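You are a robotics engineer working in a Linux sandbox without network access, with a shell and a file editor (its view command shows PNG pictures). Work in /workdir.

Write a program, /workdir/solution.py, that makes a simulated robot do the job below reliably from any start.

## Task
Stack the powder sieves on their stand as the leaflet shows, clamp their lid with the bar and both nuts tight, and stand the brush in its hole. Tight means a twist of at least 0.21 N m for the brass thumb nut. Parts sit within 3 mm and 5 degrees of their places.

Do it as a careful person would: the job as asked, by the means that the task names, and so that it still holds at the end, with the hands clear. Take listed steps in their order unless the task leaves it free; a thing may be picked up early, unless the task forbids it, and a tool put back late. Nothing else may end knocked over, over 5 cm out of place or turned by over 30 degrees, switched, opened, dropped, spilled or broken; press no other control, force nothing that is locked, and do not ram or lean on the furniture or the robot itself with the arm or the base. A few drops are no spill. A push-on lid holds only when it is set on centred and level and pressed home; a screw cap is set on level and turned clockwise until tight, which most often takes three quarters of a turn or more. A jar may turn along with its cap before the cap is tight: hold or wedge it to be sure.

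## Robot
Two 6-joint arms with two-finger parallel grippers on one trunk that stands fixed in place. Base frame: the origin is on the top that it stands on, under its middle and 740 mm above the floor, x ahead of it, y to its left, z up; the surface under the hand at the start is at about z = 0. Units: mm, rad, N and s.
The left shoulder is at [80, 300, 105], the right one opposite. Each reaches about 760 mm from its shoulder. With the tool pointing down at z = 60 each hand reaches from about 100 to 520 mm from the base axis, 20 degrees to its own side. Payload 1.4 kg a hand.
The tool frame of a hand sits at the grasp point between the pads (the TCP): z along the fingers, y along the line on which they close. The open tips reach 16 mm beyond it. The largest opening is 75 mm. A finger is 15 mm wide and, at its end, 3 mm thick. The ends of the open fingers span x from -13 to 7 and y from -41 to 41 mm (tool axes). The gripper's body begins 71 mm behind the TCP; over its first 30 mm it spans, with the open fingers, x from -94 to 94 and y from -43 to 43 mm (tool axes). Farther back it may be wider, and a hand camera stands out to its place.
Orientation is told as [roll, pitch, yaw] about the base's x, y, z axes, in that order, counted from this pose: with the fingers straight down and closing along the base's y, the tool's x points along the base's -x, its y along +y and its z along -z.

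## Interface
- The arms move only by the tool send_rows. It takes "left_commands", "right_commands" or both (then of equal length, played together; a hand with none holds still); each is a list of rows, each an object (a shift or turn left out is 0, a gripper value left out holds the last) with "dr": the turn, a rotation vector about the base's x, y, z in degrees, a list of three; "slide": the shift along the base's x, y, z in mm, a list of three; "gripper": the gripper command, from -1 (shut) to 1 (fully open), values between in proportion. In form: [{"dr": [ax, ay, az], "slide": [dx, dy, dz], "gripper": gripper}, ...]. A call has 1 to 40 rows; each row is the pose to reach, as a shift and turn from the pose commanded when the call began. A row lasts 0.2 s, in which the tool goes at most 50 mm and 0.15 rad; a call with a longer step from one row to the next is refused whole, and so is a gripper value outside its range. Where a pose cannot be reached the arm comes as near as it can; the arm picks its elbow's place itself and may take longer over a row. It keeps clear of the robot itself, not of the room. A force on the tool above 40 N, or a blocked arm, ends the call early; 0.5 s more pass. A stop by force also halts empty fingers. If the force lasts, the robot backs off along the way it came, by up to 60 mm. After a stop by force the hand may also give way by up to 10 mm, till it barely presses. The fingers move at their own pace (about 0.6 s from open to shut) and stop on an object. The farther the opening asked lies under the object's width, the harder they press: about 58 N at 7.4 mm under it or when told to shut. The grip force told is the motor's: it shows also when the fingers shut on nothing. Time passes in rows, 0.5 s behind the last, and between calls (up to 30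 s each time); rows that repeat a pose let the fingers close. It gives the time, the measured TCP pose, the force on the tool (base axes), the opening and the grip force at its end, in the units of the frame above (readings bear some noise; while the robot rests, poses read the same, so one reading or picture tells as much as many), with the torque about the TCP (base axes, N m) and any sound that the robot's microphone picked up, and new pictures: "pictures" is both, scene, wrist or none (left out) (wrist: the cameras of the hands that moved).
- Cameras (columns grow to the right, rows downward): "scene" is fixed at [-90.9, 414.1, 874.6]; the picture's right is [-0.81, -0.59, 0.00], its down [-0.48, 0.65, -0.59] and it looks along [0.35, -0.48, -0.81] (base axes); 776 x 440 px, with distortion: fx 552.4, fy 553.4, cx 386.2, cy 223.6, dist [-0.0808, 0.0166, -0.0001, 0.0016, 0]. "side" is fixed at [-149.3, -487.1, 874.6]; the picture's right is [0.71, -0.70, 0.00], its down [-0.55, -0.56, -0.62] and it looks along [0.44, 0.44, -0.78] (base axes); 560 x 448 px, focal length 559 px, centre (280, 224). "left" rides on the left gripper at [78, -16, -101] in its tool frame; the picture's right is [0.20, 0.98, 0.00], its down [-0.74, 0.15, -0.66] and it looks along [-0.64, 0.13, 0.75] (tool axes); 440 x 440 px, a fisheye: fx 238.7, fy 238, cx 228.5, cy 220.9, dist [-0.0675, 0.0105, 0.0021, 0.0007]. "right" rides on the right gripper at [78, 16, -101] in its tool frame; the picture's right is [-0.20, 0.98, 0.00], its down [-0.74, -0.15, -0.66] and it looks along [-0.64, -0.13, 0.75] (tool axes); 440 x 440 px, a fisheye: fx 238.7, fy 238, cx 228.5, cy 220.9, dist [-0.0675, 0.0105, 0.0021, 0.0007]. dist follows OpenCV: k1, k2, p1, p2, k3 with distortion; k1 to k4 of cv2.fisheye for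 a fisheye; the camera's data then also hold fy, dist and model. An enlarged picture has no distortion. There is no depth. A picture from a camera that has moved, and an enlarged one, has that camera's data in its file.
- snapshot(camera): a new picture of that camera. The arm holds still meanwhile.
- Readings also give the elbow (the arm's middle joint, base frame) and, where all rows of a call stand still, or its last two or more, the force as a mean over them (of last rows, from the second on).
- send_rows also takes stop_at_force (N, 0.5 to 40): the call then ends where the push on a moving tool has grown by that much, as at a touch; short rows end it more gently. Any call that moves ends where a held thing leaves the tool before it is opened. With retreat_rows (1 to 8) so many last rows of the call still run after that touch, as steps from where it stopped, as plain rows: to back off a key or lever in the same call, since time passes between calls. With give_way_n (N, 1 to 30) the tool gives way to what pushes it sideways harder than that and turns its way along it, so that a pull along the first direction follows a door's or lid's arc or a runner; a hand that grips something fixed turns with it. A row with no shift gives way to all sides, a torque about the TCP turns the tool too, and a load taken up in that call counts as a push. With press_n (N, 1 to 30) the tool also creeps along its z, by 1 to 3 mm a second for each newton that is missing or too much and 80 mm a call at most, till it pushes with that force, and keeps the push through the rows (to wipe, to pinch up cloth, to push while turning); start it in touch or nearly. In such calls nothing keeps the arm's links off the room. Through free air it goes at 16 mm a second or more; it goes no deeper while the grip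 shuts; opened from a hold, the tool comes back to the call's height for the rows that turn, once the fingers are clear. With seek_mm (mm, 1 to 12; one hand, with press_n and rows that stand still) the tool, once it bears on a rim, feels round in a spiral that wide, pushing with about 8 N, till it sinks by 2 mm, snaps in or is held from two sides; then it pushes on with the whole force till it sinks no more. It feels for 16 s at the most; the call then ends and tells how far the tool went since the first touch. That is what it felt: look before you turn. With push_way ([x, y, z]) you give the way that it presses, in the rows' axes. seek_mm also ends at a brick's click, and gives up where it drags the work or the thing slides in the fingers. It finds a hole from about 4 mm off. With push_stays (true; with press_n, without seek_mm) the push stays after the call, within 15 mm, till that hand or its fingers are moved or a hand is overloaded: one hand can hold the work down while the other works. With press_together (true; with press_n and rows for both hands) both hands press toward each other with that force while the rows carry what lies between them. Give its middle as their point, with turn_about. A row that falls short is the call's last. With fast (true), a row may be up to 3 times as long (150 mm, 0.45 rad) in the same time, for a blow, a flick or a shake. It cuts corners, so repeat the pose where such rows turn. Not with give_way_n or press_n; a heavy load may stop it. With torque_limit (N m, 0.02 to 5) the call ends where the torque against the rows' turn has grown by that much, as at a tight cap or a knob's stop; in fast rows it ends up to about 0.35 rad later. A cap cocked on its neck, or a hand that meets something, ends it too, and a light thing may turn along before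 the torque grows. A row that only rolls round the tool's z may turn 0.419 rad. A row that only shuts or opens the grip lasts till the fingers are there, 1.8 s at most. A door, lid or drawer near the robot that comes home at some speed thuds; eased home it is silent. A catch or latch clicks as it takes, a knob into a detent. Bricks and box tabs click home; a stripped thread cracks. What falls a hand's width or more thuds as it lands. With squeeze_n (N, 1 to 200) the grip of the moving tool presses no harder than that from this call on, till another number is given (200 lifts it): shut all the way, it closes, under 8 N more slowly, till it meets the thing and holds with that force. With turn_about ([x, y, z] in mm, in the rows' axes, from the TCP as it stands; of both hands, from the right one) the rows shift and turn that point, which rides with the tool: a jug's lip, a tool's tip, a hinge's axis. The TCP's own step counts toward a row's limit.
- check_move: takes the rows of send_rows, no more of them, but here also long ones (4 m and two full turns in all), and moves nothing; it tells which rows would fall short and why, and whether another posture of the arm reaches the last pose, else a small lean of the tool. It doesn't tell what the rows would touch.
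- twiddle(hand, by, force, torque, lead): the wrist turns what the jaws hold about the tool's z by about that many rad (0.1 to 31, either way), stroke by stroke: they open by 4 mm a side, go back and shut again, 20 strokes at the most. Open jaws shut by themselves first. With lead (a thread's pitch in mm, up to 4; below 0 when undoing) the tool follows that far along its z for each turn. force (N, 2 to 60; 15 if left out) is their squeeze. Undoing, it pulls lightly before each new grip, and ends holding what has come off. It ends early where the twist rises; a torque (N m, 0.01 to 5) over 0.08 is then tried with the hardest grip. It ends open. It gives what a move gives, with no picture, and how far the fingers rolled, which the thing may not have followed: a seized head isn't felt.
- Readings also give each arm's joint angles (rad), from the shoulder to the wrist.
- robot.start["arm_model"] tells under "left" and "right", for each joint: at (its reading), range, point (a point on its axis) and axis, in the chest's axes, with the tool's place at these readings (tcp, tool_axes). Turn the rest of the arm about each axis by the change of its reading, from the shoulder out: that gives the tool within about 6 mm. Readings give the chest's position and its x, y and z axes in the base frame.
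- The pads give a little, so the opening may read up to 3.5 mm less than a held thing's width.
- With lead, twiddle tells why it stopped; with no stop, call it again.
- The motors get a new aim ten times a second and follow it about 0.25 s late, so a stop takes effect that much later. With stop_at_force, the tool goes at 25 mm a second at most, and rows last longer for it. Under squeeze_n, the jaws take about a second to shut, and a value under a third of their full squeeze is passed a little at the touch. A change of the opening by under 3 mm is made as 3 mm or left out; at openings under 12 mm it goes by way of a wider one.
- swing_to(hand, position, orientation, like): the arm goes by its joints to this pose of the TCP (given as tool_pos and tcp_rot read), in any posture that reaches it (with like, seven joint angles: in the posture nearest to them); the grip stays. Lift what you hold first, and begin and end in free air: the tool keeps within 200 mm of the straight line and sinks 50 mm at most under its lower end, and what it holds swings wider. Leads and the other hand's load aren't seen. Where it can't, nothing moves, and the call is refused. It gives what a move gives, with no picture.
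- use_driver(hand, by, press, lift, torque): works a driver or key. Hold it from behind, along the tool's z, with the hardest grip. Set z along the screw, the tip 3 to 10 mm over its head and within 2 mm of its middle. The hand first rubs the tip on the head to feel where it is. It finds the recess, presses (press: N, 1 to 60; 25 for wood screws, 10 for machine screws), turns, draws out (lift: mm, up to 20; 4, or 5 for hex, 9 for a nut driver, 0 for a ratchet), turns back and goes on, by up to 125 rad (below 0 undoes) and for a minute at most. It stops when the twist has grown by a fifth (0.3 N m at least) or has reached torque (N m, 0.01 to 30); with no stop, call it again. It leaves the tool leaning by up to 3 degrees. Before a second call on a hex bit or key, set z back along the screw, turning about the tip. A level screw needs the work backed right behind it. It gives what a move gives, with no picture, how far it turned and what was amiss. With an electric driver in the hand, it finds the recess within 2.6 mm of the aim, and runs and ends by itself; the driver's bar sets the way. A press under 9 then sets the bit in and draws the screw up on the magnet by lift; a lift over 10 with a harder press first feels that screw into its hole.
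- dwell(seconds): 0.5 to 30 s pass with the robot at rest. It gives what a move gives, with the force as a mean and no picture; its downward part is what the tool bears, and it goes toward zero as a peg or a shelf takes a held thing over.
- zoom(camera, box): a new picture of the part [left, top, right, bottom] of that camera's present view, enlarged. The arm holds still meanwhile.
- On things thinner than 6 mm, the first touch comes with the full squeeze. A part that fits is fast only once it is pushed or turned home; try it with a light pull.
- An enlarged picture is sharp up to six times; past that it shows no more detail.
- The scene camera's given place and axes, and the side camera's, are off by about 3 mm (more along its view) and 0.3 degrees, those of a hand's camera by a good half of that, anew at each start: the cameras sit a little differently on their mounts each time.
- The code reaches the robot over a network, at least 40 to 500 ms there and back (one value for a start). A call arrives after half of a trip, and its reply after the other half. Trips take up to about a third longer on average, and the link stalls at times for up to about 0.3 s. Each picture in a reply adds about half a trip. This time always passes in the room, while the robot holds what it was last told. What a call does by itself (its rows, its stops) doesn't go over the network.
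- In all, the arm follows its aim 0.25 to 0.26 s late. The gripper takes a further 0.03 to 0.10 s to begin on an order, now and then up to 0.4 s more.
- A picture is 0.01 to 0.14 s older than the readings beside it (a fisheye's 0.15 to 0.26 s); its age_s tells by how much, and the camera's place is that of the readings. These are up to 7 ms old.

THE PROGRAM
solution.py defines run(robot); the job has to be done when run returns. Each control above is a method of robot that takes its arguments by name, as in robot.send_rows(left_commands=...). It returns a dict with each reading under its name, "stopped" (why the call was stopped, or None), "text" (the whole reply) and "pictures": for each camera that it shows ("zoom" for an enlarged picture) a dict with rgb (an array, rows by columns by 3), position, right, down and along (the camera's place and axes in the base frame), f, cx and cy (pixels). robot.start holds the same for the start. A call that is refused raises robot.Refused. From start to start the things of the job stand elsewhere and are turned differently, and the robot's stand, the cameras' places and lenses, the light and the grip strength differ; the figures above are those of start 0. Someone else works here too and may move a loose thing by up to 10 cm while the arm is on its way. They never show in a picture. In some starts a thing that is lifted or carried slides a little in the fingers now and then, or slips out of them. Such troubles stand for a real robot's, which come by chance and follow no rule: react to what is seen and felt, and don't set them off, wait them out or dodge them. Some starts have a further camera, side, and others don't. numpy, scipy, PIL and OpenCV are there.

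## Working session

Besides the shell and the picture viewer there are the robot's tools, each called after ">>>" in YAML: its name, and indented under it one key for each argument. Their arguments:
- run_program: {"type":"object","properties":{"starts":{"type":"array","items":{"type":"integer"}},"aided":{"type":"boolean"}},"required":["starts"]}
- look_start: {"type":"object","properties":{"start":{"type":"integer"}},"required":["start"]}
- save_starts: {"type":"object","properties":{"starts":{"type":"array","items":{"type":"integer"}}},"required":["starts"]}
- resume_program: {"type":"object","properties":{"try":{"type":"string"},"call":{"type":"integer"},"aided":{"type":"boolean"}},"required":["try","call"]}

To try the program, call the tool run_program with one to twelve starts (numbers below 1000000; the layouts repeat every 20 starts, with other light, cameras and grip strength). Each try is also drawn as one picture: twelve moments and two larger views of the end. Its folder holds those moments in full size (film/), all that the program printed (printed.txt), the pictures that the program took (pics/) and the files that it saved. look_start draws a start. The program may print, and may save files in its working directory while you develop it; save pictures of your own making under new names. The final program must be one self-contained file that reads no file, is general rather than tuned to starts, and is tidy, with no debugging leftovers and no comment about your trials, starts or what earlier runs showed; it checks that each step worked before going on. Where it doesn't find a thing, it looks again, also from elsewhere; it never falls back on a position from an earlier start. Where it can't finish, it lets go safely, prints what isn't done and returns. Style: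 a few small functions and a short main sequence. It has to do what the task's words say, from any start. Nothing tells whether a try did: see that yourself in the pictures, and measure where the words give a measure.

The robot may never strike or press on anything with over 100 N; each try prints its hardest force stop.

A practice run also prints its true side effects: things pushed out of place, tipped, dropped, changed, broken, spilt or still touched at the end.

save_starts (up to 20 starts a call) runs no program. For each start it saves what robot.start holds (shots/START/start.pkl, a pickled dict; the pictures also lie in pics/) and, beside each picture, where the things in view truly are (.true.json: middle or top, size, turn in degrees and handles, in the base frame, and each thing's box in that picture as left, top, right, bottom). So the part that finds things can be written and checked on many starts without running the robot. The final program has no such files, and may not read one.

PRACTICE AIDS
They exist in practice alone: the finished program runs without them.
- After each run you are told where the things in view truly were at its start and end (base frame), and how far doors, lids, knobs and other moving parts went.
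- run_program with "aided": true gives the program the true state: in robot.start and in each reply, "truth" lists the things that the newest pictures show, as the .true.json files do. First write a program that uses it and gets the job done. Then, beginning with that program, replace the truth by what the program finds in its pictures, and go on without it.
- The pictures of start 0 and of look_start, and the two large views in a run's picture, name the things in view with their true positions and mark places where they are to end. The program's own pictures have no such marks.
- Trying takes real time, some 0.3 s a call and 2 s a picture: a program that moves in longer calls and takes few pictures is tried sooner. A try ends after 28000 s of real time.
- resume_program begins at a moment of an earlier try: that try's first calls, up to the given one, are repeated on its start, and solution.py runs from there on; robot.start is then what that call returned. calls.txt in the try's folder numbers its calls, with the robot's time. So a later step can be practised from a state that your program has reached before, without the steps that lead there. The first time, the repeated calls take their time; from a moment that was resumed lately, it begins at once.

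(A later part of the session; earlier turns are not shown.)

View /workdir/v/m0.png

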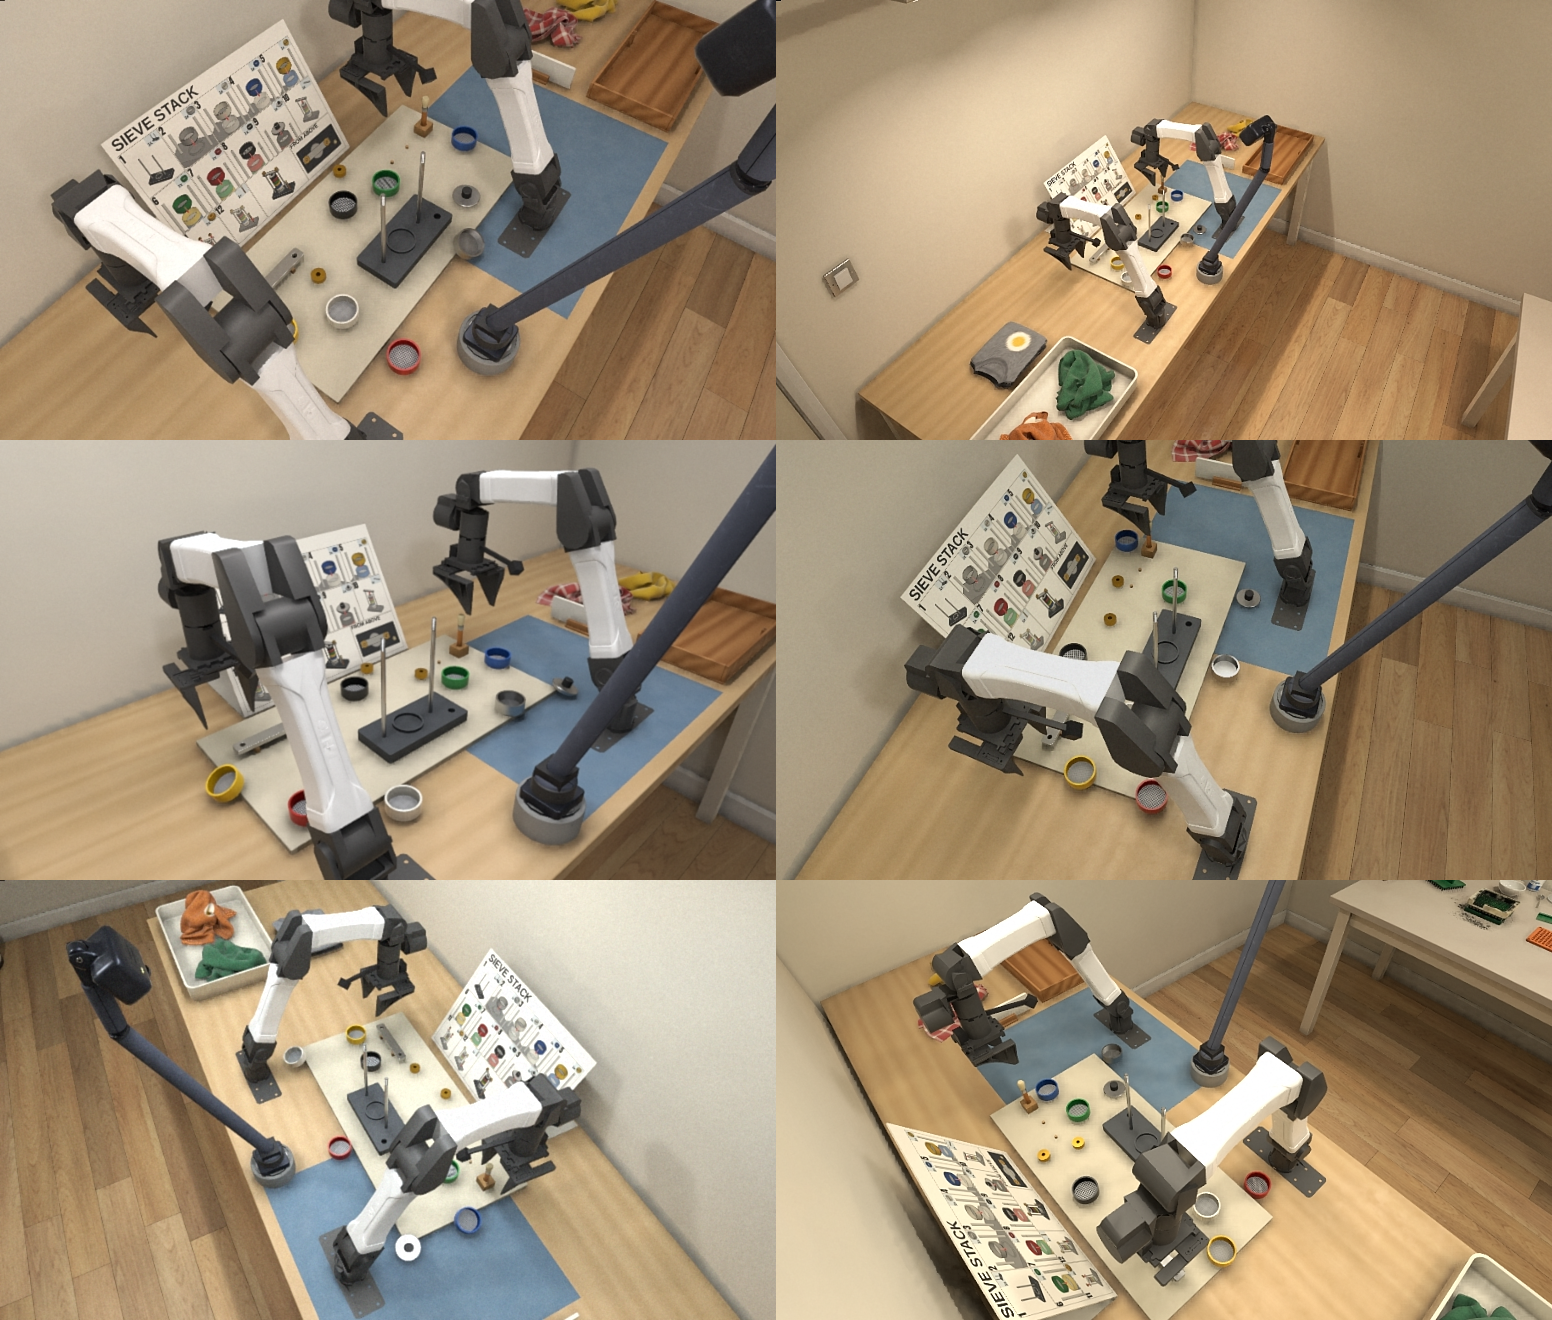

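View /workdir/v/m6.png

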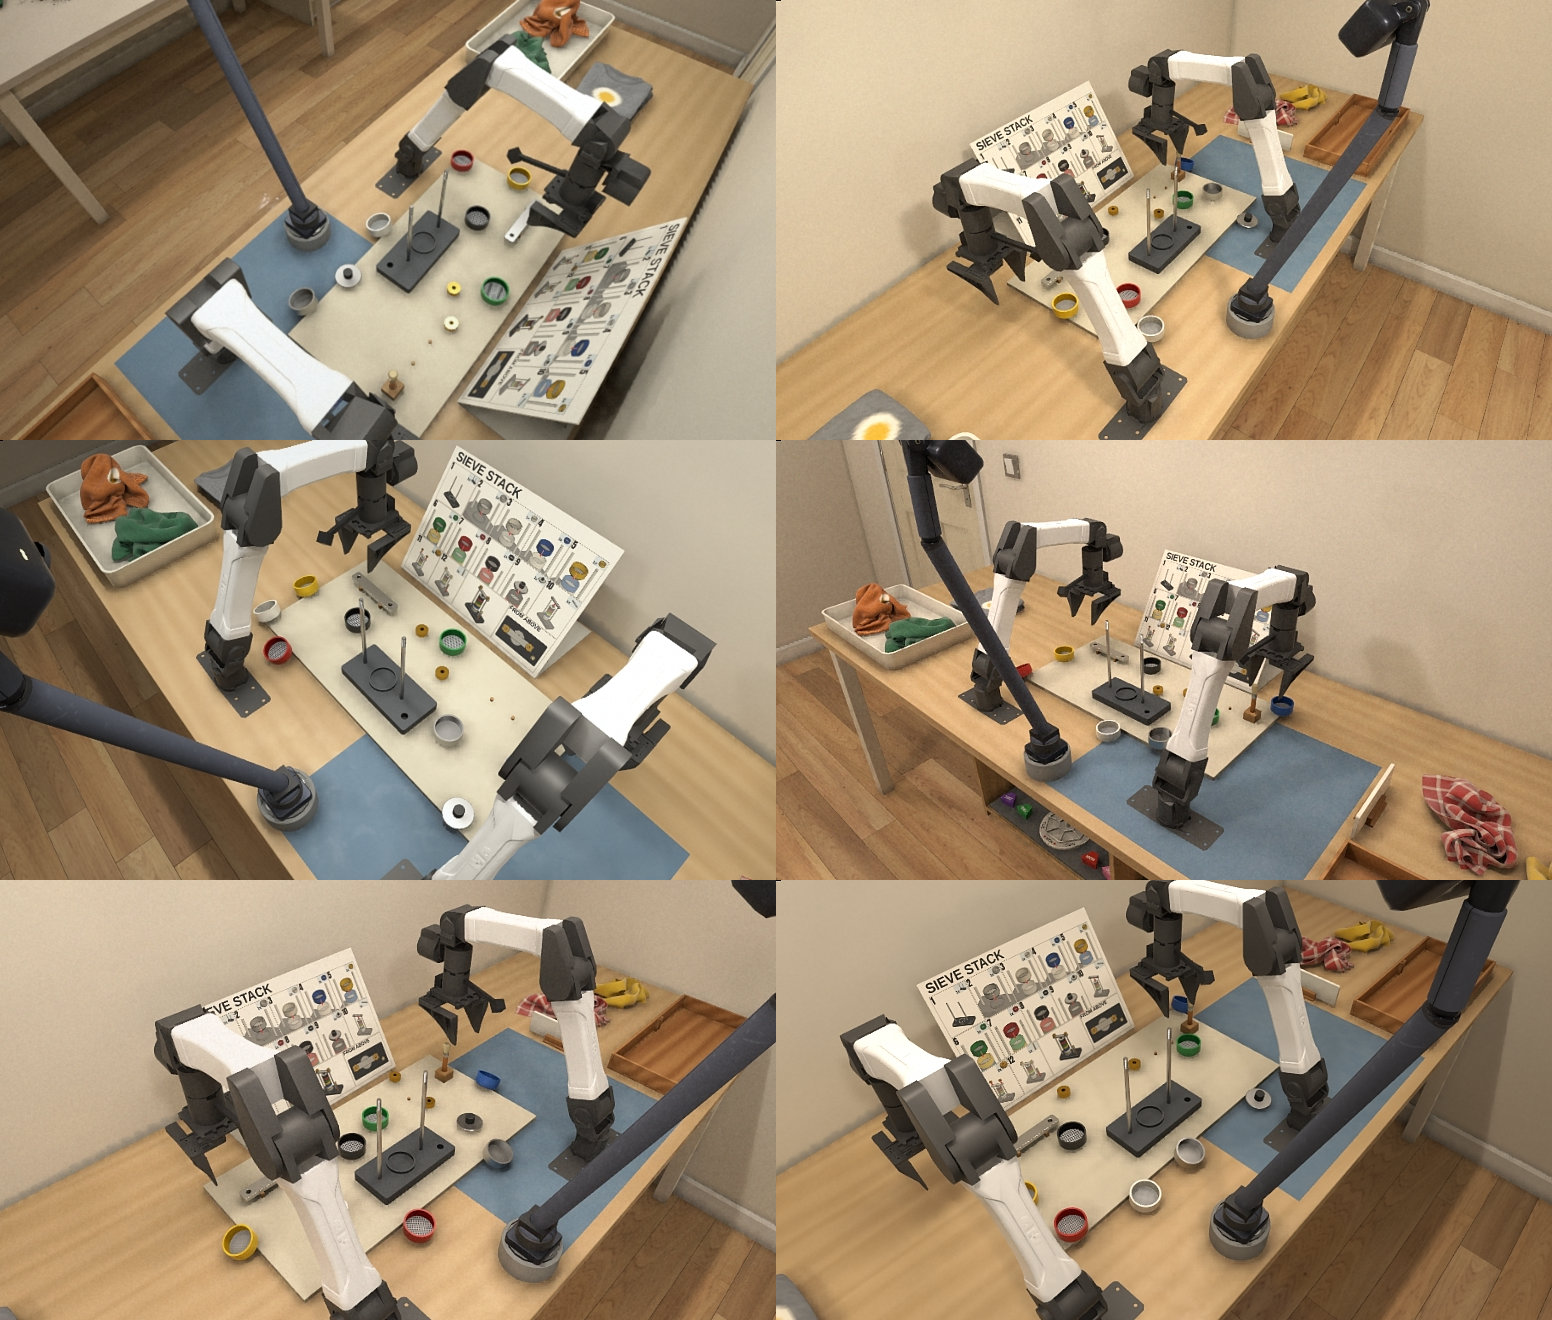

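View /workdir/v/m12.png

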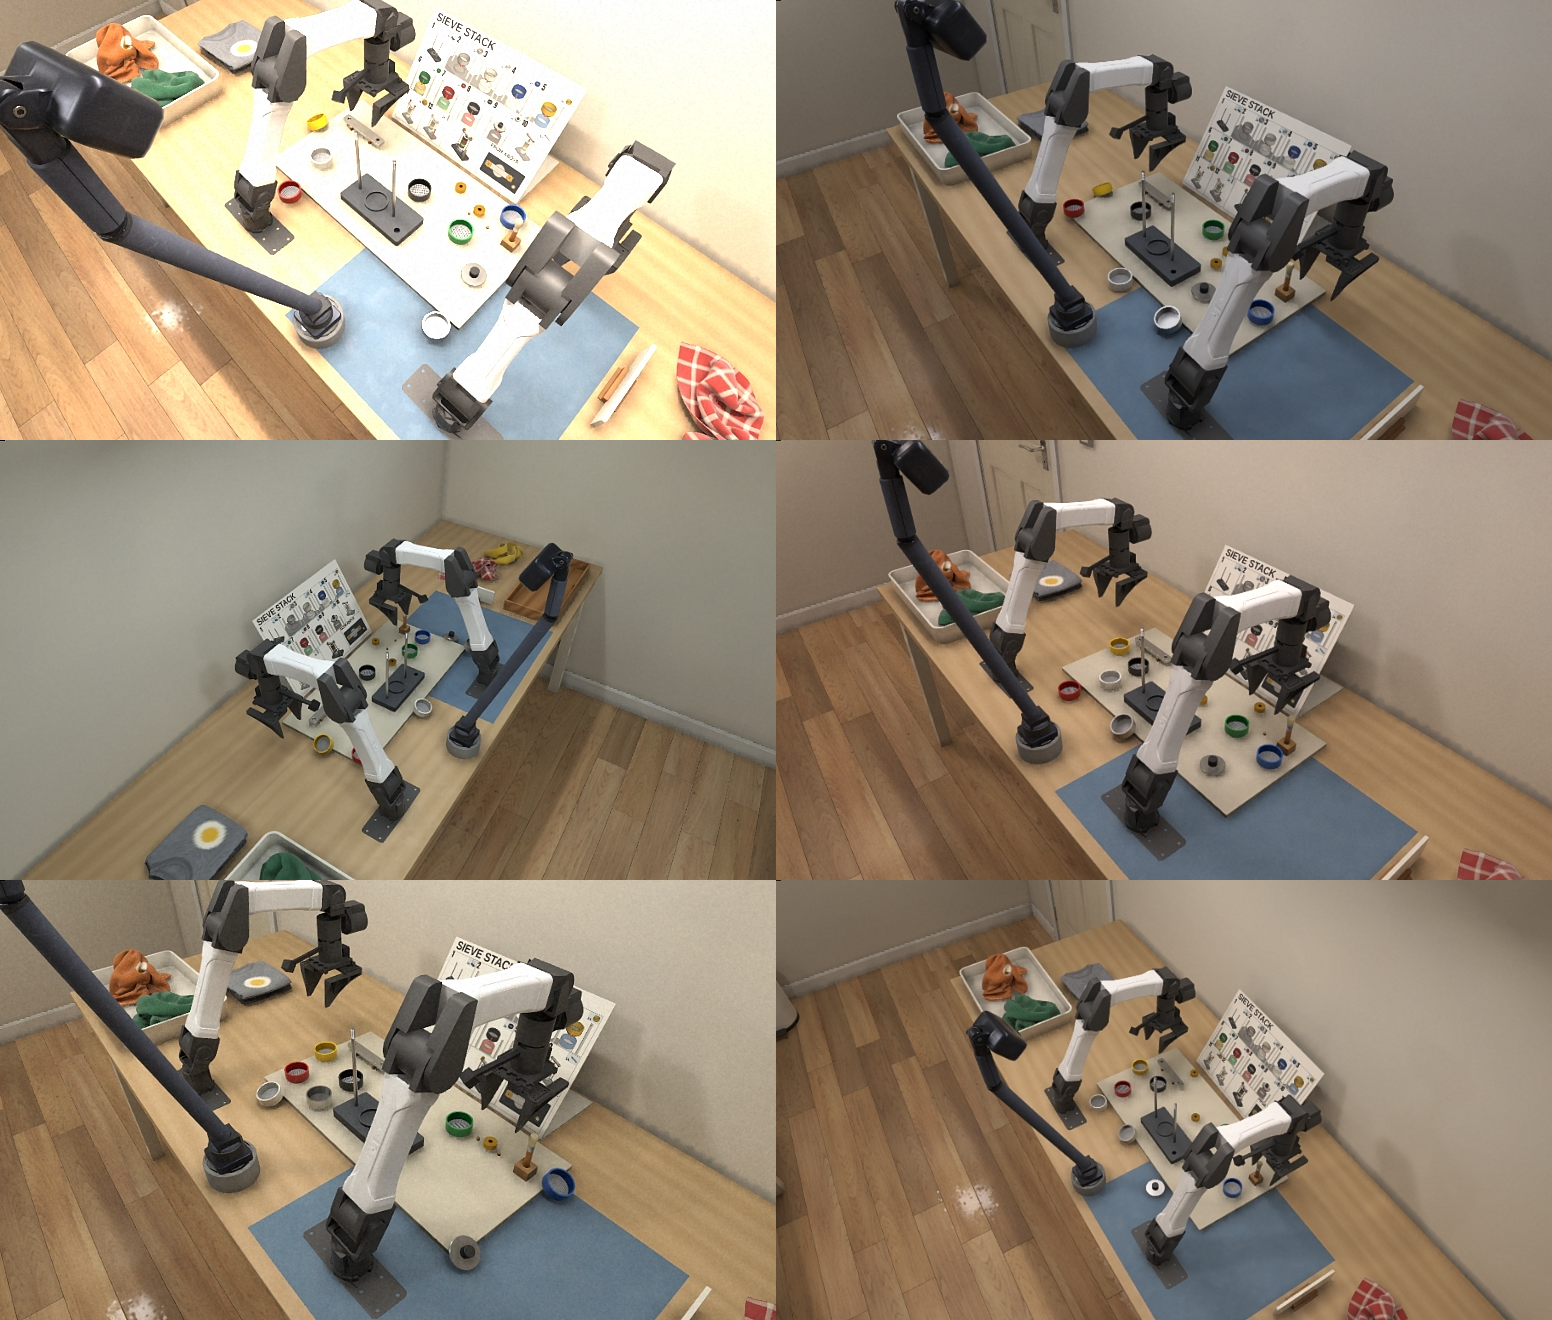

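```bash
cd /workdir; cat > truthlib.py <<'E'
import json,glob
def truth(i):
    d={}
    for f in sorted(glob.glob(f'/workdir/shots/{i}/pics/*.true.json')):
        for t in json.load(open(f))['things']:
            d[(t['name'],tuple(t['centre']) if 'centre' in t else None)]=t
    return list(d.values())
E
python3 -c "
from truthlib import *
import collections
D=collections.defaultdict(list)
for i in range(20):
    for t in truth(i): D[t['name']].append((i,t))
for n,l in D.items():
    print(n,l[0][1].get('size'),set(k for _,t in l for k in t))
    if any(w in n for w in ['sieve','nut','bar','board','leaflet']):
        print('   ','; '.join('%d:%s y%d t%d'%(i,[int(x) for x in t['centre']],t['yaw'],t['tilt']) for i,t in l).replace(', ',','))
"
python3 -c "
import pickle,numpy as np
for i in range(20):
    s=pickle.load(open(f'/workdir/shots/{i}/start.pkl','rb'))
    print(i,[(c,p['position'].round().tolist(),p['f'],p.get('model'),p['rgb'].shape[:2]) for c,p in s['pictures'].items() if c in('scene','side')], s['pictures']['left']['f'],s['pictures']['right']['f'],s['left_tool_pos'],s['chest position'])
"
```

```text
steel sieve pan [56.0, 56.0, 26.0] {'foot_top_z', 'name', 'yaw', 'size', 'tilt', 'box', 'centre'}
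    0:[130,-150,22] y-162 t26; 1:[164,-121,16] y-26 t7; 2:[208,-171,25] y29 t0; 3:[156,-41,13] y163 t0; 4:[180,-223,22] y68 t26; 5:[157,-216,13] y166 t0; 6:[120,-136,19] y88 t18; 7:[294,-338,25] y0 t0; 8:[302,-86,25] y70 t0; 9:[207,-146,25] y-7 t0; 10:[175,-140,20] y175 t21; 11:[170,-67,19] y50 t18; 12:[159,-170,13] y7 t0; 13:[166,-113,19] y39 t16; 14:[173,-408,20] y-166 t19; 15:[178,-77,21] y-58 t24; 16:[239,60,25] y169 t0; 17:[176,78,21] y-86 t22; 18:[250,-160,25] y-90 t0; 19:[161,-111,13] y-71 t0
white powder sieve [56.0, 56.0, 26.0] {'foot_top_z', 'name', 'yaw', 'size', 'tilt', 'box', 'centre'}
    0:[229,100,25] y172 t0; 1:[243,194,25] y-38 t0; 2:[155,148,13] y101 t0; 3:[295,137,25] y-133 t0; 4:[167,292,19] y-178 t16; 5:[284,269,25] y-169 t0; 6:[121,108,19] y-101 t18; 7:[154,149,13] y-31 t0; 8:[207,384,22] y158 t28; 9:[162,-25,13] y172 t0; 10:[283,191,25] y-117 t0; 11:[165,59,16] y-148 t7; 12:[280,324,25] y44 t0; 13:[157,56,13] y-148 t0; 14:[171,-53,19] y92 t18; 15:[250,80,25] y-90 t0; 16:[165,147,19] y-141 t16; 17:[155,240,13] y-144 t0; 18:[218,314,25] y-176 t0; 19:[209,161,25] y-47 t0
blue powder sieve [56.0, 56.0, 26.0] {'foot_top_z', 'name', 'yaw', 'size', 'tilt', 'box', 'centre'}
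    0:[278,-379,25] y90 t0; 1:[340,-350,25] y-90 t0; 2:[335,-288,25] y-66 t0; 3:[481,-315,25] y-155 t0; 4:[333,-320,20] y114 t21; 5:[362,-215,25] y106 t0; 6:[377,-216,21] y-9 t25; 7:[440,-421,20] y112 t20; 8:[341,-226,25] y-42 t0; 9:[495,-298,25] y24 t0; 10:[335,-313,22] y-126 t29; 11:[495,-417,21] y124 t24; 12:[474,-122,25] y-180 t0; 13:[331,-220,25] y-24 t0; 14:[340,-350,25] y-90 t0; 15:[363,-359,25] y-69 t0; 16:[437,-420,20] y-162 t21; 17:[340,-250,25] y-90 t0; 18:[497,-285,25] y57 t0; 19:[352,-265,25] y88 t0
yellow powder sieve [56.0, 56.0, 26.0] {'foot_top_z', 'name', 'yaw', 'size', 'tilt', 'box', 'centre'}
    0:[287,192,25] y-170 t0; 1:[325,144,25] y-177 t0; 2:[361,337,21] y-82 t24; 3:[338,268,25] y-168 t0; 4:[346,286,25] y39 t0; 5:[328,354,25] y-25 t0; 6:[299,422,25] y-135 t0; 7:[336,210,25] y139 t0; 8:[317,390,20] y-93 t21; 9:[330,311,25] y-4 t0; 10:[343,341,20] y-49 t20; 11:[316,214,25] y159 t0; 12:[356,432,23] y18 t32; 13:[317,382,23] y-73 t32; 14:[339,232,23] y-180 t30; 15:[356,188,25] y-99 t0; 16:[350,199,25] y-117 t0; 17:[345,295,25] y30 t0; 18:[503,273,25] y75 t0; 19:[504,270,25] y162 t0
green powder sieve [56.0, 56.0, 26.0] {'foot_top_z', 'name', 'yaw', 'size', 'tilt', 'box', 'centre'}
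    0:[339,-176,25] y-152 t0; 1:[355,-247,25] y95 t0; 2:[340,-160,25] y-90 t0; 3:[318,-195,25] y-109 t0; 4:[353,-196,25] y-113 t0; 5:[340,-110,25] y-90 t0; 6:[412,126,25] y125 t0; 7:[340,-260,25] y-90 t0; 8:[453,54,25] y28 t0; 9:[345,-179,25] y8 t0; 10:[412,-31,25] y69 t0; 11:[375,-302,25] y96 t0; 12:[359,-63,25] y-90 t0; 13:[439,54,25] y151 t0; 14:[340,-260,25] y-90 t0; 15:[378,-245,25] y-179 t0; 16:[411,-194,25] y35 t0; 17:[437,-82,25] y-53 t0; 18:[369,-185,25] y65 t0; 19:[384,18,25] y-32 t0
red powder sieve [56.0, 56.0, 26.0] {'foot_top_z', 'name', 'yaw', 'size', 'tilt', 'box', 'centre'}
    0:[100,101,13] y-30 t0; 1:[151,83,13] y30 t0; 2:[230,269,25] y81 t0; 3:[203,267,25] y48 t0; 4:[160,-22,13] y31 t0; 5:[162,304,13] y-97 t0; 6:[160,383,25] y47 t0; 7:[244,109,25] y15 t0; 8:[166,280,19] y-71 t16; 9:[196,336,21] y31 t25; 10:[163,96,16] y141 t7; 11:[210,191,25] y-18 t0; 12:[161,304,13] y-173 t0; 13:[205,348,25] y-90 t0; 14:[223,206,25] y-84 t0; 15:[152,121,13] y131 t0; 16:[250,170,25] y-90 t0; 17:[248,242,25] y-111 t0; 18:[157,165,13] y135 t0; 19:[181,272,22] y-162 t28
black powder sieve [56.0, 56.0, 26.0] {'foot_top_z', 'name', 'yaw', 'size', 'tilt', 'box', 'centre'}
    0:[374,-82,25] y-14 t0; 1:[388,-40,25] y0 t0; 2:[441,20,25] y86 t0; 3:[456,43,25] y-159 t0; 4:[340,180,25] y-90 t0; 5:[449,74,25] y-158 t0; 6:[284,259,25] y-69 t0; 7:[426,-7,25] y-33 t0; 8:[340,230,25] y-90 t0; 9:[437,76,25] y139 t0; 10:[383,59,25] y115 t0; 11:[361,59,25] y-16 t0; 12:[379,81,25] y-40 t0; 13:[340,230,25] y-90 t0; 14:[402,-88,25] y151 t0; 15:[340,80,25] y-90 t0; 16:[329,66,25] y130 t0; 17:[358,198,25] y-179 t0; 18:[375,-27,25] y-23 t0; 19:[347,234,25] y-10 t0
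sieve lid [56.0, 56.0, 26.0] {'foot_top_z', 'name', 'yaw', 'size', 'tilt', 'box', 'centre'}
    0:[194,-250,25] y-158 t0; 1:[155,-215,13] y-130 t0; 2:[181,-320,20] y-70 t19; 3:[158,-250,13] y-100 t0; 4:[188,-317,21] y161 t23; 5:[230,-111,25] y-29 t0; 6:[151,-33,25] y-20 t0; 7:[163,-299,16] y-50 t7; 8:[207,-208,25] y-15 t0; 9:[159,-256,13] y154 t0; 10:[273,-174,25] y-103 t0; 11:[163,-284,16] y91 t7; 12:[301,-150,25] y130 t0; 13:[282,-93,25] y-55 t0; 14:[262,-423,20] y165 t19; 15:[257,-293,25] y47 t0; 16:[204,-412,23] y74 t31; 17:[155,-124,13] y-131 t0; 18:[250,-263,25] y-139 t0; 19:[239,-280,25] y28 t0
clamp bar [140.0, 24.0, 8.0] {'foot_top_z', 'name', 'yaw', 'size', 'tilt', 'box', 'centre'}
    0:[370,120,28] y-90 t0; 1:[420,120,28] y-90 t0; 2:[420,220,28] y-90 t0; 3:[420,170,28] y-90 t0; 4:[420,220,28] y-90 t0; 5:[420,270,28] y-90 t0; 6:[370,320,28] y-90 t0; 7:[420,120,28] y-90 t0; 8:[420,270,28] y-90 t0; 9:[420,220,28] y-90 t0; 10:[420,220,28] y-90 t0; 11:[420,120,28] y-90 t0; 12:[420,320,28] y-90 t0; 13:[420,270,28] y-90 t0; 14:[420,120,28] y-90 t0; 15:[420,120,28] y-90 t0; 16:[420,120,28] y-90 t0; 17:[420,220,28] y-90 t0; 18:[420,220,28] y-90 t0; 19:[420,220,28] y-90 t0
sieve brush [17.0, 17.0, 97.0] {'foot_top_z', 'name', 'yaw', 'size', 'tilt', 'box', 'centre'}
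    0:[370,-358,61] y-90 t0; 1:[420,-358,61] y-90 t0; 2:[420,-258,61] y-90 t0; 3:[420,-308,61] y-90 t0; 4:[417,-260,61] y-94 t6; 5:[420,-208,61] y-90 t0; 6:[370,-158,61] y-90 t0; 7:[420,-358,61] y-90 t0; 8:[420,-208,61] y-90 t0; 9:[420,-258,61] y-90 t0; 10:[420,-258,61] y-90 t0; 11:[420,-358,61] y-90 t0; 12:[420,-158,61] y-90 t0; 13:[420,-208,61] y-90 t0; 14:[420,-358,61] y-90 t0; 15:[420,-358,61] y-90 t0; 16:[420,-358,61] y-90 t0; 17:[420,-258,61] y-90 t0; 18:[420,-258,61] y-90 t0; 19:[420,-258,61] y-90 t0
brass thumb nut [28.0, 28.0, 16.0] {'foot_top_z', 'name', 'yaw', 'size', 'tilt', 'box', 'centre'}
    0:[311,68,20] y-143 t0; 0:[439,-150,20] y-116 t0; 1:[412,-140,20] y-149 t0; 1:[420,-295,20] y-90 t0; 2:[402,-124,20] y89 t0; 2:[493,-53,20] y-63 t0; 3:[425,-77,20] y149 t0; 3:[452,-187,20] y49 t0; 4:[466,1,20] y-47 t0; 4:[436,111,20] y-154 t0; 5:[392,-36,20] y117 t0; 5:[470,-60,20] y153 t0; 6:[342,80,20] y92 t0; 6:[382,13,20] y-172 t0; 7:[468,-119,20] y-83 t0; 7:[362,-178,20] y-109 t0; 8:[428,121,20] y94 t0; 8:[385,15,20] y98 t0; 9:[399,-81,20] y-77 t0; 9:[361,-12,20] y-127 t0; 10:[492,-167,20] y158 t0; 10:[374,-156,20] y123 t0; 11:[471,-12,20] y-26 t0; 11:[423,-175,20] y-134 t0; 12:[458,19,20] y127 t0; 12:[437,-55,20] y172 t0; 13:[363,-42,20] y-171 t0; 13:[415,-27,20] y141 t0; 14:[471,-243,20] y146 t0; 14:[362,-182,20] y-118 t0; 15:[472,-230,20] y-35 t0; 15:[383,-120,20] y18 t0; 16:[434,-67,20] y14 t0; 16:[422,-269,20] y22 t0; 17:[490,179,20] y-172 t0; 17:[391,21,20] y-67 t0; 18:[477,102,20] y110 t0; 18:[493,10,20] y-141 t0; 19:[473,139,20] y-89 t0; 19:[416,-62,20] y-85 t0
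cream work board [630.0, 320.0, 34.0] {'foot_top_z', 'name', 'yaw', 'size', 'tilt', 'box', 'centre'}
    0:[300,-90,17] y-90 t0; 1:[350,-90,17] y-90 t0; 2:[350,10,17] y-90 t0; 3:[350,-40,17] y-90 t0; 4:[350,10,17] y-90 t0; 5:[350,60,17] y-90 t0; 6:[300,110,17] y-90 t0; 7:[350,-90,17] y-90 t0; 8:[350,60,17] y-90 t0; 9:[350,10,17] y-90 t0; 10:[350,10,17] y-90 t0; 11:[350,-90,17] y-90 t0; 12:[350,110,17] y-90 t0; 13:[350,60,17] y-90 t0; 14:[350,-90,17] y-90 t0; 15:[350,-90,17] y-90 t0; 16:[350,-90,17] y-90 t0; 17:[350,10,17] y-90 t0; 18:[350,10,17] y-90 t0; 19:[350,10,17] y-90 t0
sieve stand [190.0, 90.0, 211.0] {'foot_top_z', 'name', 'yaw', 'size', 'tilt', 'box', 'centre'}
    0:[230,-90,117] y-90 t0; 1:[280,-90,117] y-90 t0; 2:[280,10,117] y-90 t0; 3:[280,-40,117] y-90 t0; 4:[280,10,117] y-90 t0; 5:[280,60,117] y-90 t0; 6:[230,110,117] y-90 t0; 7:[280,-90,117] y-90 t0; 8:[280,60,117] y-90 t0; 9:[280,10,117] y-90 t0; 10:[280,10,117] y-90 t0; 11:[280,-90,117] y-90 t0; 12:[280,110,117] y-90 t0; 13:[280,60,117] y-90 t0; 14:[280,-90,117] y-90 t0; 15:[280,-90,117] y-90 t0; 16:[280,-90,117] y-90 t0; 17:[280,10,117] y-90 t0; 18:[280,10,117] y-90 t0; 19:[280,10,117] y-90 t0
leaflet [420.0, 193.0, 265.0] {'foot_top_z', 'name', 'yaw', 'size', 'tilt', 'box', 'centre'}
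    0:[575,-21,133] y-91 t0; 1:[622,-90,133] y-90 t0; 3:[629,-40,133] y-89 t0; 6:[572,110,133] y-90 t0; 7:[634,-93,133] y-90 t0; 11:[630,-78,133] y-90 t0; 14:[622,-90,133] y-90 t0; 15:[622,-90,133] y-90 t0; 16:[622,-108,133] y-90 t0
folded grey t-shirt [189.0, 229.0, 21.0] {'foot_top_z', 'name', 'yaw', 'size', 'tilt', 'box', 'centre'}
divider [189.0, 8.0, 58.0] {'foot_top_z', 'name', 'yaw', 'size', 'tilt', 'box', 'centre'}
slotted block [80.0, 40.0, 20.0] {'foot_top_z', 'name', 'yaw', 'size', 'tilt', 'box', 'centre'}
0 [('scene', [-91.0, 414.0, 875.0], 552.4, 'radial', (440, 776)), ('side', [-149.0, -487.0, 875.0], 558.8, None, (448, 560))] 238.7 238.7 [399.4, 296.2, 130.0] [0.0, -0.1, 104.9]
1 [('scene', [-602.0, 1382.0, 1511.0], 552.4, 'radial', (440, 776)), ('side', [-353.0, -786.0, 949.0], 615.4, None, (448, 560))] 238.7 238.7 [399.2, 296.8, 129.3] [-0.2, -0.1, 105.0]
2 [('scene', [-280.0, 551.0, 601.0], 540.2, 'radial', (440, 776)), ('side', [34.0, 67.0, 1023.0], 567.0, None, (448, 560))] 238.7 238.7 [399.7, 296.4, 121.5] [0.1, -0.0, 104.9]
3 [('scene', [80.0, 558.0, 899.0], 518.9, 'radial', (440, 776)), ('side', [-417.0, 854.0, 1470.0], 615.4, None, (448, 560))] 238.7 238.7 [399.5, 296.3, 133.6] [0.0, 0.1, 104.9]
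4 [('scene', [-58.0, -694.0, 1140.0], 552.4, 'radial', (440, 776)), ('side', [-144.0, 936.0, 815.0], 615.4, None, (448, 560))] 238.7 238.7 [399.3, 296.1, 117.2] [0.0, 0.0, 105.2]
5 [('scene', [596.0, 477.0, 839.0], 421.3, 'radial', (440, 776)), ('side', [-163.0, -382.0, 839.0], 457.9, None, (448, 560))] 238.7 238.7 [397.9, 296.4, 131.9] [-0.0, 0.2, 105.1]
6 [('scene', [515.0, -352.0, 906.0], 473.8, 'radial', (440, 776)), ('side', [-458.0, 880.0, 1496.0], 615.4, None, (448, 560))] 238.7 238.7 [399.4, 296.3, 121.9] [-0.1, -0.1, 104.9]
7 [('scene', [-299.0, 769.0, 906.0], 552.4, 'radial', (440, 776)), ('side', [-207.0, -830.0, 1072.0], 615.4, None, (448, 560))] 238.7 238.7 [399.6, 296.3, 117.0] [0.1, 0.1, 105.1]
8 [('scene', [-68.0, -343.0, 865.0], 505.0, 'radial', (440, 776)), ('side', [446.0, 572.0, 865.0], 472.3, None, (448, 560))] 238.7 238.7 [399.5, 296.5, 127.6] [-0.0, -0.1, 105.2]
9 [('scene', [-561.0, -770.0, 810.0], 552.4, 'radial', (440, 776)), ('side', [-301.0, 576.0, 714.0], 549.5, None, (448, 560))] 238.7 238.7 [399.4, 296.5, 125.4] [0.1, 0.1, 105.0]
10 [('scene', [-199.0, 523.0, 761.0], 523.5, 'radial', (440, 776)), ('side', [74.0, -56.0, 1052.0], 458.6, None, (448, 560))] 238.7 238.7 [399.3, 296.5, 131.9] [0.0, 0.0, 105.0]
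11 [('scene', [-246.0, 456.0, 832.0], 552.4, 'radial', (440, 776)), ('side', [-617.0, 878.0, 1329.0], 615.4, None, (448, 560))] 238.7 238.7 [400.0, 296.3, 110.7] [0.1, -0.2, 105.0]
12 [('scene', [-140.0, -330.0, 886.0], 452.6, 'radial', (440, 776)), ('side', [570.0, 503.0, 886.0], 449.4, None, (448, 560))] 238.7 238.7 [399.8, 296.4, 115.4] [-0.1, -0.1, 105.0]
13 [('scene', [-333.0, -746.0, 892.0], 552.4, 'radial', (440, 776)), ('side', [132.0, 578.0, 868.0], 431.4, None, (448, 560))] 238.7 238.7 [399.6, 296.3, 130.6] [0.1, -0.1, 105.0]
14 [('scene', [-372.0, 1008.0, 1275.0], 552.4, 'radial', (440, 776)), ('side', [151.0, 590.0, 785.0], 558.6, None, (448, 560))] 238.7 238.7 [399.6, 296.4, 130.1] [0.0, 0.0, 105.0]
15 [('scene', [-352.0, -864.0, 892.0], 552.4, 'radial', (440, 776)), ('side', [-697.0, 1422.0, 1406.0], 615.4, None, (448, 560))] 238.7 238.7 [399.6, 296.5, 122.0] [0.1, 0.0, 105.2]
16 [('scene', [-190.0, -686.0, 714.0], 502.6, 'radial', (440, 776)), ('side', [-42.0, 412.0, 905.0], 586.9, None, (448, 560))] 238.7 238.7 [399.7, 296.7, 123.5] [-0.2, 0.2, 105.2]
17 [('scene', [-241.0, -828.0, 1436.0], 552.4, 'radial', (440, 776)), ('side', [172.0, -485.0, 845.0], 496.1, None, (448, 560))] 238.7 238.7 [399.1, 296.2, 117.3] [0.1, 0.0, 104.9]
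18 [('scene', [-230.0, 566.0, 709.0], 484.3, 'radial', (440, 776)), ('side', [73.0, -51.0, 1079.0], 514.5, None, (448, 560))] 238.7 238.7 [399.6, 296.3, 131.2] [-0.2, -0.0, 105.2]
19 [('scene', [-529.0, -787.0, 1408.0], 552.4, 'radial', (440, 776)), ('side', [32.0, -496.0, 897.0], 499.8, None, (448, 560))] 238.7 238.7 [398.5, 296.2, 131.6] [0.1, -0.0, 104.8]
```

```bash
cd /workdir; cat > solution.py <<'E'
import numpy as np, cv2
def proj(c,p):
    d=np.array(p,float)-c['position']
    x,y=d@c['right']/(d@c['along']),d@c['down']/(d@c['along'])
    k=c.get('dist')
    if k is not None:
        r=x*x+y*y; s=1+k[0]*r+k[1]*r*r; x*=s;y*=s
    return np.array([c['cx']+c['f']*x,c['cy']+c['f']*y])
def run(robot):
    s=robot.start
    for t in s['truth']:
        print(t)
    for cam in ['scene','side']:
        c=s['pictures'][cam]
        for t in s['truth']:
            n=t['name']
            if n=='leaflet':
                u=proj(c,t['centre'])
                for dx in(-55,55):
                  for dy in(-50,50):
                    r=robot.zoom(camera=cam,box=[int(u[0]+dx-65),max(0,int(u[1]+dy-65)),int(u[0]+dx+65),int(u[1]+dy+65)])
            elif any(w in n for w in['stand','brush','bar','lid','pan','nut','green']):
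                u=proj(c,t['centre']); h=75 if 'stand' in n else 40
                try:
                    r=robot.zoom(camera=cam,box=[int(u[0]-h),int(u[1]-h),int(u[0]+h),int(u[1]+h)])
                    print(cam,n,{k:(v if k!='rgb' else v.shape) for k,v in r['pictures']['zoom'].items()}, r['text'])
                except robot.Refused as e: print(e)
E
```

```text
(no output)
```

>>> run_program:
  starts: [8]
  aided: true

```text
start 8: the program ran to its end; ended at 2 s after 16 calls; force stops 0; side effects: none; picture: runs/002_start8/film.png
truly, at the start (base frame, mm): steel sieve pan middle [302.0, -86.0, 25.0], turned 70.0 degrees; white powder sieve middle [207.0, 384.0, 22.0], turned 158.0 degrees; blue powder sieve middle [341.0, -226.0, 25.0], turned -42.0 degrees; yellow powder sieve middle [317.0, 390.0, 20.0], turned -93.0 degrees; green powder sieve middle [453.0, 54.0, 25.0], turned 28.0 degrees; red powder sieve middle [166.0, 280.0, 19.0], turned -71.0 degrees; black powder sieve middle [340.0, 230.0, 25.0], turned -90.0 degrees; sieve lid middle [207.0, -208.0, 25.0], turned -15.0 degrees; clamp bar middle [420.0, 270.0, 28.0], turned -90.0 degrees; sieve brush middle [420.0, -208.0, 61.0], turned -90.0 degrees; brass thumb nut middle [428.0, 121.0, 20.0], turned 94.0 degrees; brass thumb nut middle [385.0, 15.0, 20.0], turned 98.0 degrees; cream work board middle [350.0, 60.0, 17.0], turned -90.0 degrees; sieve stand middle [280.0, 60.0, 117.0], turned -90.0 degrees; divider middle [315.0, -550.0, 34.0], turned 0.0 degrees; slotted block middle [315.0, -550.0, 10.0], turned 0.0 degrees
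truly, at the end (base frame, mm): steel sieve pan middle [302.0, -86.0, 25.0], turned 70.0 degrees; white powder sieve middle [207.0, 384.0, 22.0], turned 158.0 degrees; blue powder sieve middle [341.0, -226.0, 25.0], turned -42.0 degrees; yellow powder sieve middle [317.0, 390.0, 20.0], turned -93.0 degrees; green powder sieve middle [453.0, 54.0, 25.0], turned 28.0 degrees; red powder sieve middle [166.0, 280.0, 19.0], turned -71.0 degrees; black powder sieve middle [340.0, 230.0, 25.0], turned -90.0 degrees; sieve lid middle [207.0, -208.0, 25.0], turned -15.0 degrees; clamp bar middle [420.0, 270.0, 28.0], turned -90.0 degrees; sieve brush middle [420.0, -208.0, 61.0], turned -90.0 degrees; brass thumb nut middle [428.0, 121.0, 20.0], turned 94.0 degrees; brass thumb nut middle [385.0, 15.0, 20.0], turned 98.0 degrees; cream work board middle [350.0, 60.0, 17.0], turned -90.0 degrees; sieve stand middle [280.0, 60.0, 117.0], turned -90.0 degrees; divider middle [315.0, -550.0, 34.0], turned 0.0 degrees; slotted block middle [315.0, -550.0, 10.0], turned 0.0 degrees
, 865.1]), 'right': array([-0.911 ,  0.4125,  0.    ]), 'down': array([ 0.3399,  0.7507, -0.5665]), 'along': array([-0.2337, -0.5161, -0.8241]), 'f': 2645.1, 'cx': 632.8, 'cy': 392.0, 'age_s': 0.073, 'rgb': (448, 560, 3)} 5.60 times; it has an f, cx and cy of its own
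side green powder sieve {'position': array([446. , 571.7, 865.1]), 'right': array([-0.911 ,  0.4125,  0.    ]), 'down': array([ 0.3399,  0.7507, -0.5665]), 'along': array([-0.2337, -0.5161, -0.8241]), 'f': 2645.1, 'cx': 890.4, 'cy': -22.4, 'age_s': 0.089, 'rgb': (448, 560, 3)} 5.60 times; it has an f, cx and cy of its own
side sieve lid {'position': array([446. , 571.7, 865.1]), 'right': array([-0.911 ,  0.4125,  0.    ]), 'down': array([ 0.3399,  0.7507, -0.5665]), 'along': array([-0.2337, -0.5161, -0.8241]), 'f': 2645.1, 'cx': 520.8, 'cy': 666.4, 'age_s': 0.096, 'rgb': (448, 560, 3)} 5.60 times; it has an f, cx and cy of its own
side clamp bar {'position': array([446. , 571.7, 865.1]), 'right': array([-0.911 ,  0.4125,  0.    ]), 'down': array([ 0.3399,  0.7507, -0.5665]), 'along': array([-0.2337, -0.5161, -0.8241]), 'f': 2645.1, 'cx': 593.6, 'cy': -515.2, 'age_s': 0.08, 'rgb': (448, 560, 3)} 5.60 times; it has an f, cx and cy of its own
side sieve brush {'position': array([446. , 571.7, 865.1]), 'right': array([-0.911 ,  0.4125,  0.    ]), 'down': array([ 0.3399,  0.7507, -0.5665]), 'along': array([-0.2337, -0.5161, -0.8241]), 'f': 2645.1, 'cx': 1019.2, 'cy': 571.2, 'age_s': 0.086, 'rgb': (448, 560, 3)} 5.60 times; it has an f, cx and cy of its own
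side brass thumb nut {'position': array([446. , 571.7, 865.1]), 'right': array([-0.911 ,  0.4125,  0.    ]), 'down': array([ 0.3399,  0.7507, -0.5665]), 'along': array([-0.2337, -0.5161, -0.8241]), 'f': 2645.1, 'cx': 761.6, 'cy': -151.2, 'age_s': 0.103, 'rgb': (448, 560, 3)} 5.60 times; it has an f, cx and cy of its own
side brass thumb nut {'position': array([446. , 571.7, 865.1]), 'right': array([-0.911 ,  0.4125,  0.    ]), 'down': array([ 0.3399,  0.7507, -0.5665]), 'along': array([-0.2337, -0.5161, -0.8241]), 'f': 2645.1, 'cx': 744.8, 'cy': 123.2, 'age_s': 0.086, 'rgb': (448, 560, 3)} 5.60 times; it has an f, cx and cy of its own
side sieve stand {'position': array([446. , 571.7, 865.1]), 'right': array([-0.911 ,  0.4125,  0.    ]), 'down': array([ 0.3399,  0.7507, -0.5665]), 'along': array([-0.2337, -0.5161, -0.8241]), 'f': 1410.7, 'cx': 372.6, 'cy': 250.9, 'age_s': 0.093, 'rgb': (448, 560, 3)} 2.99 times; it has an f, cx and cy of its own
```

```bash
cd /workdir; ls -R runs/002_start8 | head -70; cat runs/002_start8/calls.txt; head -c 4500 runs/002_start8/printed.txt; du -sh runs; df -h /workdir
```

```text
runs/002_start8:
calls.txt
film
film.png
pics
printed.txt
solution.py

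runs/002_start8/film:
00_0s.png
01_0s.png
02_0s.png
03_0s.png
04_0s.png
05_0s.png
06_2s.png
07_2s.png
08_2s.png
09_2s.png
10_2s.png
11_2s.png

runs/002_start8/pics:
000_left.json
000_left.png
000_right.json
000_right.png
000_scene.json
000_scene.png
000_side.json
000_side.png
001_zoom.json
001_zoom.png
002_zoom.json
002_zoom.png
003_zoom.json
003_zoom.png
004_zoom.json
004_zoom.png
005_zoom.json
005_zoom.png
006_zoom.json
006_zoom.png
007_zoom.json
007_zoom.png
008_zoom.json
008_zoom.png
009_zoom.json
009_zoom.png
010_zoom.json
010_zoom.png
011_zoom.json
011_zoom.png
012_zoom.json
012_zoom.png
013_zoom.json
013_zoom.png
014_zoom.json
014_zoom.png
015_zoom.json
015_zoom.png
016_zoom.json
016_zoom.png
1 0.1 s zoom
2 0.2 s zoom
3 0.4 s zoom
4 0.6 s zoom
5 0.7 s zoom
6 0.9 s zoom
7 1.0 s zoom
8 1.2 s zoom
9 1.4 s zoom
10 1.5 s zoom
11 1.6 s zoom
12 1.8 s zoom
13 1.9 s zoom
14 2.1 s zoom
15 2.2 s zoom
16 2.4 s zoom
{'name': 'steel sieve pan', 'centre': [302.0, -86.0, 25.0], 'size': [56.0, 56.0, 26.0], 'yaw': 70.0, 'tilt': 0, 'foot_top_z': [12.0, 38.0]}
{'name': 'white powder sieve', 'centre': [207.0, 384.0, 22.0], 'size': [56.0, 56.0, 26.0], 'yaw': 158.0, 'tilt': 28, 'foot_top_z': [-7.0, 51.0]}
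{'name': 'blue powder sieve', 'centre': [341.0, -226.0, 25.0], 'size': [56.0, 56.0, 26.0], 'yaw': -42.0, 'tilt': 0, 'foot_top_z': [12.0, 38.0]}
{'name': 'yellow powder sieve', 'centre': [317.0, 390.0, 20.0], 'size': [56.0, 56.0, 26.0], 'yaw': -93.0, 'tilt': 21, 'foot_top_z': [-2.0, 43.0]}
{'name': 'green powder sieve', 'centre': [453.0, 54.0, 25.0], 'size': [56.0, 56.0, 26.0], 'yaw': 28.0, 'tilt': 0, 'foot_top_z': [12.0, 38.0]}
{'name': 'red powder sieve', 'centre': [166.0, 280.0, 19.0], 'size': [56.0, 56.0, 26.0], 'yaw': -71.0, 'tilt': 16, 'foot_top_z': [-4.0, 41.0]}
{'name': 'black powder sieve', 'centre': [340.0, 230.0, 25.0], 'size': [56.0, 56.0, 26.0], 'yaw': -90.0, 'tilt': 0, 'foot_top_z': [12.0, 38.0]}
{'name': 'sieve lid', 'centre': [207.0, -208.0, 25.0], 'size': [56.0, 56.0, 26.0], 'yaw': -15.0, 'tilt': 0, 'foot_top_z': [12.0, 38.0]}
{'name': 'clamp bar', 'centre': [420.0, 270.0, 28.0], 'size': [140.0, 24.0, 8.0], 'yaw': -90.0, 'tilt': 0, 'foot_top_z': [24.0, 32.0]}
{'name': 'sieve brush', 'centre': [420.0, -208.0, 61.0], 'size': [17.0, 17.0, 97.0], 'yaw': -90.0, 'tilt': 0, 'foot_top_z': [12.0, 109.0]}
{'name': 'brass thumb nut', 'centre': [428.0, 121.0, 20.0], 'size': [28.0, 28.0, 16.0], 'yaw': 94.0, 'tilt': 0, 'foot_top_z': [12.0, 28.0]}
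{'name': 'brass thumb nut', 'centre': [385.0, 15.0, 20.0], 'size': [28.0, 28.0, 16.0], 'yaw': 98.0, 'tilt': 0, 'foot_top_z': [12.0, 28.0]}
{'name': 'cream work board', 'centre': [350.0, 60.0, 17.0], 'size': [630.0, 320.0, 34.0], 'yaw': -90.0, 'tilt': 0, 'foot_top_z': [0.0, 34.0]}
{'name': 'sieve stand', 'centre': [280.0, 60.0, 117.0], 'size': [190.0, 90.0, 211.0], 'yaw': -90.0, 'tilt': 0, 'foot_top_z': [12.0, 223.0]}
{'name': 'divider', 'centre': [315.0, -550.0, 34.0], 'size': [189.0, 8.0, 58.0], 'yaw': 0.0, 'tilt': 0, 'foot_top_z': [5.0, 63.0]}
{'name': 'slotted block', 'centre': [315.0, -550.0, 10.0], 'size': [80.0, 40.0, 20.0], 'yaw': 0.0, 'tilt': 0, 'foot_top_z': [0.0, 20.0]}
scene steel sieve pan {'position': array([ -68.4, -342.8,  865.1]), 'right': array([ 0.7612, -0.6486,  0.    ]), 'down': array([-0.533 , -0.6255, -0.5698]), 'along': array([ 0.3696,  0.4337, -0.8218]), 'f': 2776.6, 'cx': 46.6, 'cy': -134.1, 'age_s': 0.095, 'rgb': (443, 776, 3)} 5.50 times; it has an f, cx and cy of its own
scene green powder sieve {'position': array([ -68.4, -342.8,  865.1]), 'right': array([ 0.7612, -0.6486,  0.    ]), 'down': array([-0.533 , -0.6255, -0.5698]), 'along': array([ 0.3696,  0.4337, -0.8218]), 'f': 2785.5, 'cx': 23.7, 'cy': 351.7, 'age_s': 0.089, 'rgb': (443, 776, 3)} 5.52 times; it has an f, cx and cy of its own
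scene sieve lid {'position': array([ -68.4, -342.8,  865.1]), 'right': array([ 0.7612, -0.6486,  0.    ]), 'down': array([-0.533 , -0.6255, -0.5698]), 'along': array([ 0.3696,  0.4337, -0.8218]), 'f': 2721.3, 'cx': -3.1, 'cy': -569.3, 'age_s': 0.105, 'rgb': (443, 776, 3)} 5.39 times; it has an f, cx and cy of its own
scene clamp bar {'position': array([ -68.4, -342.8,  865.1]), 'right': array([ 0.7612, -0.6486,  0.    ]), 'down': array([-0.533 , -0.6255, -0.5698]), 'along': array([ 0.3696,  0.4337, -0.8218]), 'f': 2776.6, 'cx': 455.6, 'cy': 632.2, 'age_s': 0.076, 'rgb': (443, 776, 3)} 5.50 times; it has an f, cx and cy of its own
scene sieve brush {'position': array([ -68.4, -342.8,  865.1]), 'right': array([ 0.7612, -0.6486,  0.    ]), 'down': array([-0.533 , -0.6255, -0.5698]), 'along': array([ 0.3696,  0.4337, -0.8218]), 'f': 2750.2, 'cx': -479.8, 'cy': -122.4, 'age_s': 0.092, 'rgb': (443, 776, 3)} 5.45 times; it has an f, cx and cy of its own
scene brass thumb nut {'position': array([ -68.4, -342.8,  865.1]), 'right': array([ 0.7612, -0.6486,  0.    ]), 'down': array([-0.533 , -0.6255, -0.5698]), 'along': array([ 0.3696,  0.4337, -0.8218]), 'f': 2788.5, 'cx': 189.7, 'cy': 412.4, 'age_s': 0.076, 'rgb': (443, 776, 3)} 5.52 times; it has an f, cx and cy of its own
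scene brass thumb nut {'position': array([ -68.4, -342.8,  865.1]), 'right': array([ 0.7612, -0.6486,  0.    ]), 'down': array([-0.533 , -0.6255, -0.5698]), 'along': array([ 0.3696,  0.4337, -0.8218]), 'f': 2791.5, 'cx': 78.6, 'cy': 180.3, 'age_s': 0.092, 'rgb': (443, 776, 3)} 5.53 times; it has an f, cx and cy of its12M	runs
Filesystem      Size  Used Avail Use% Mounted on
/dev/vda        252G  1.5G   80G   2% /
```

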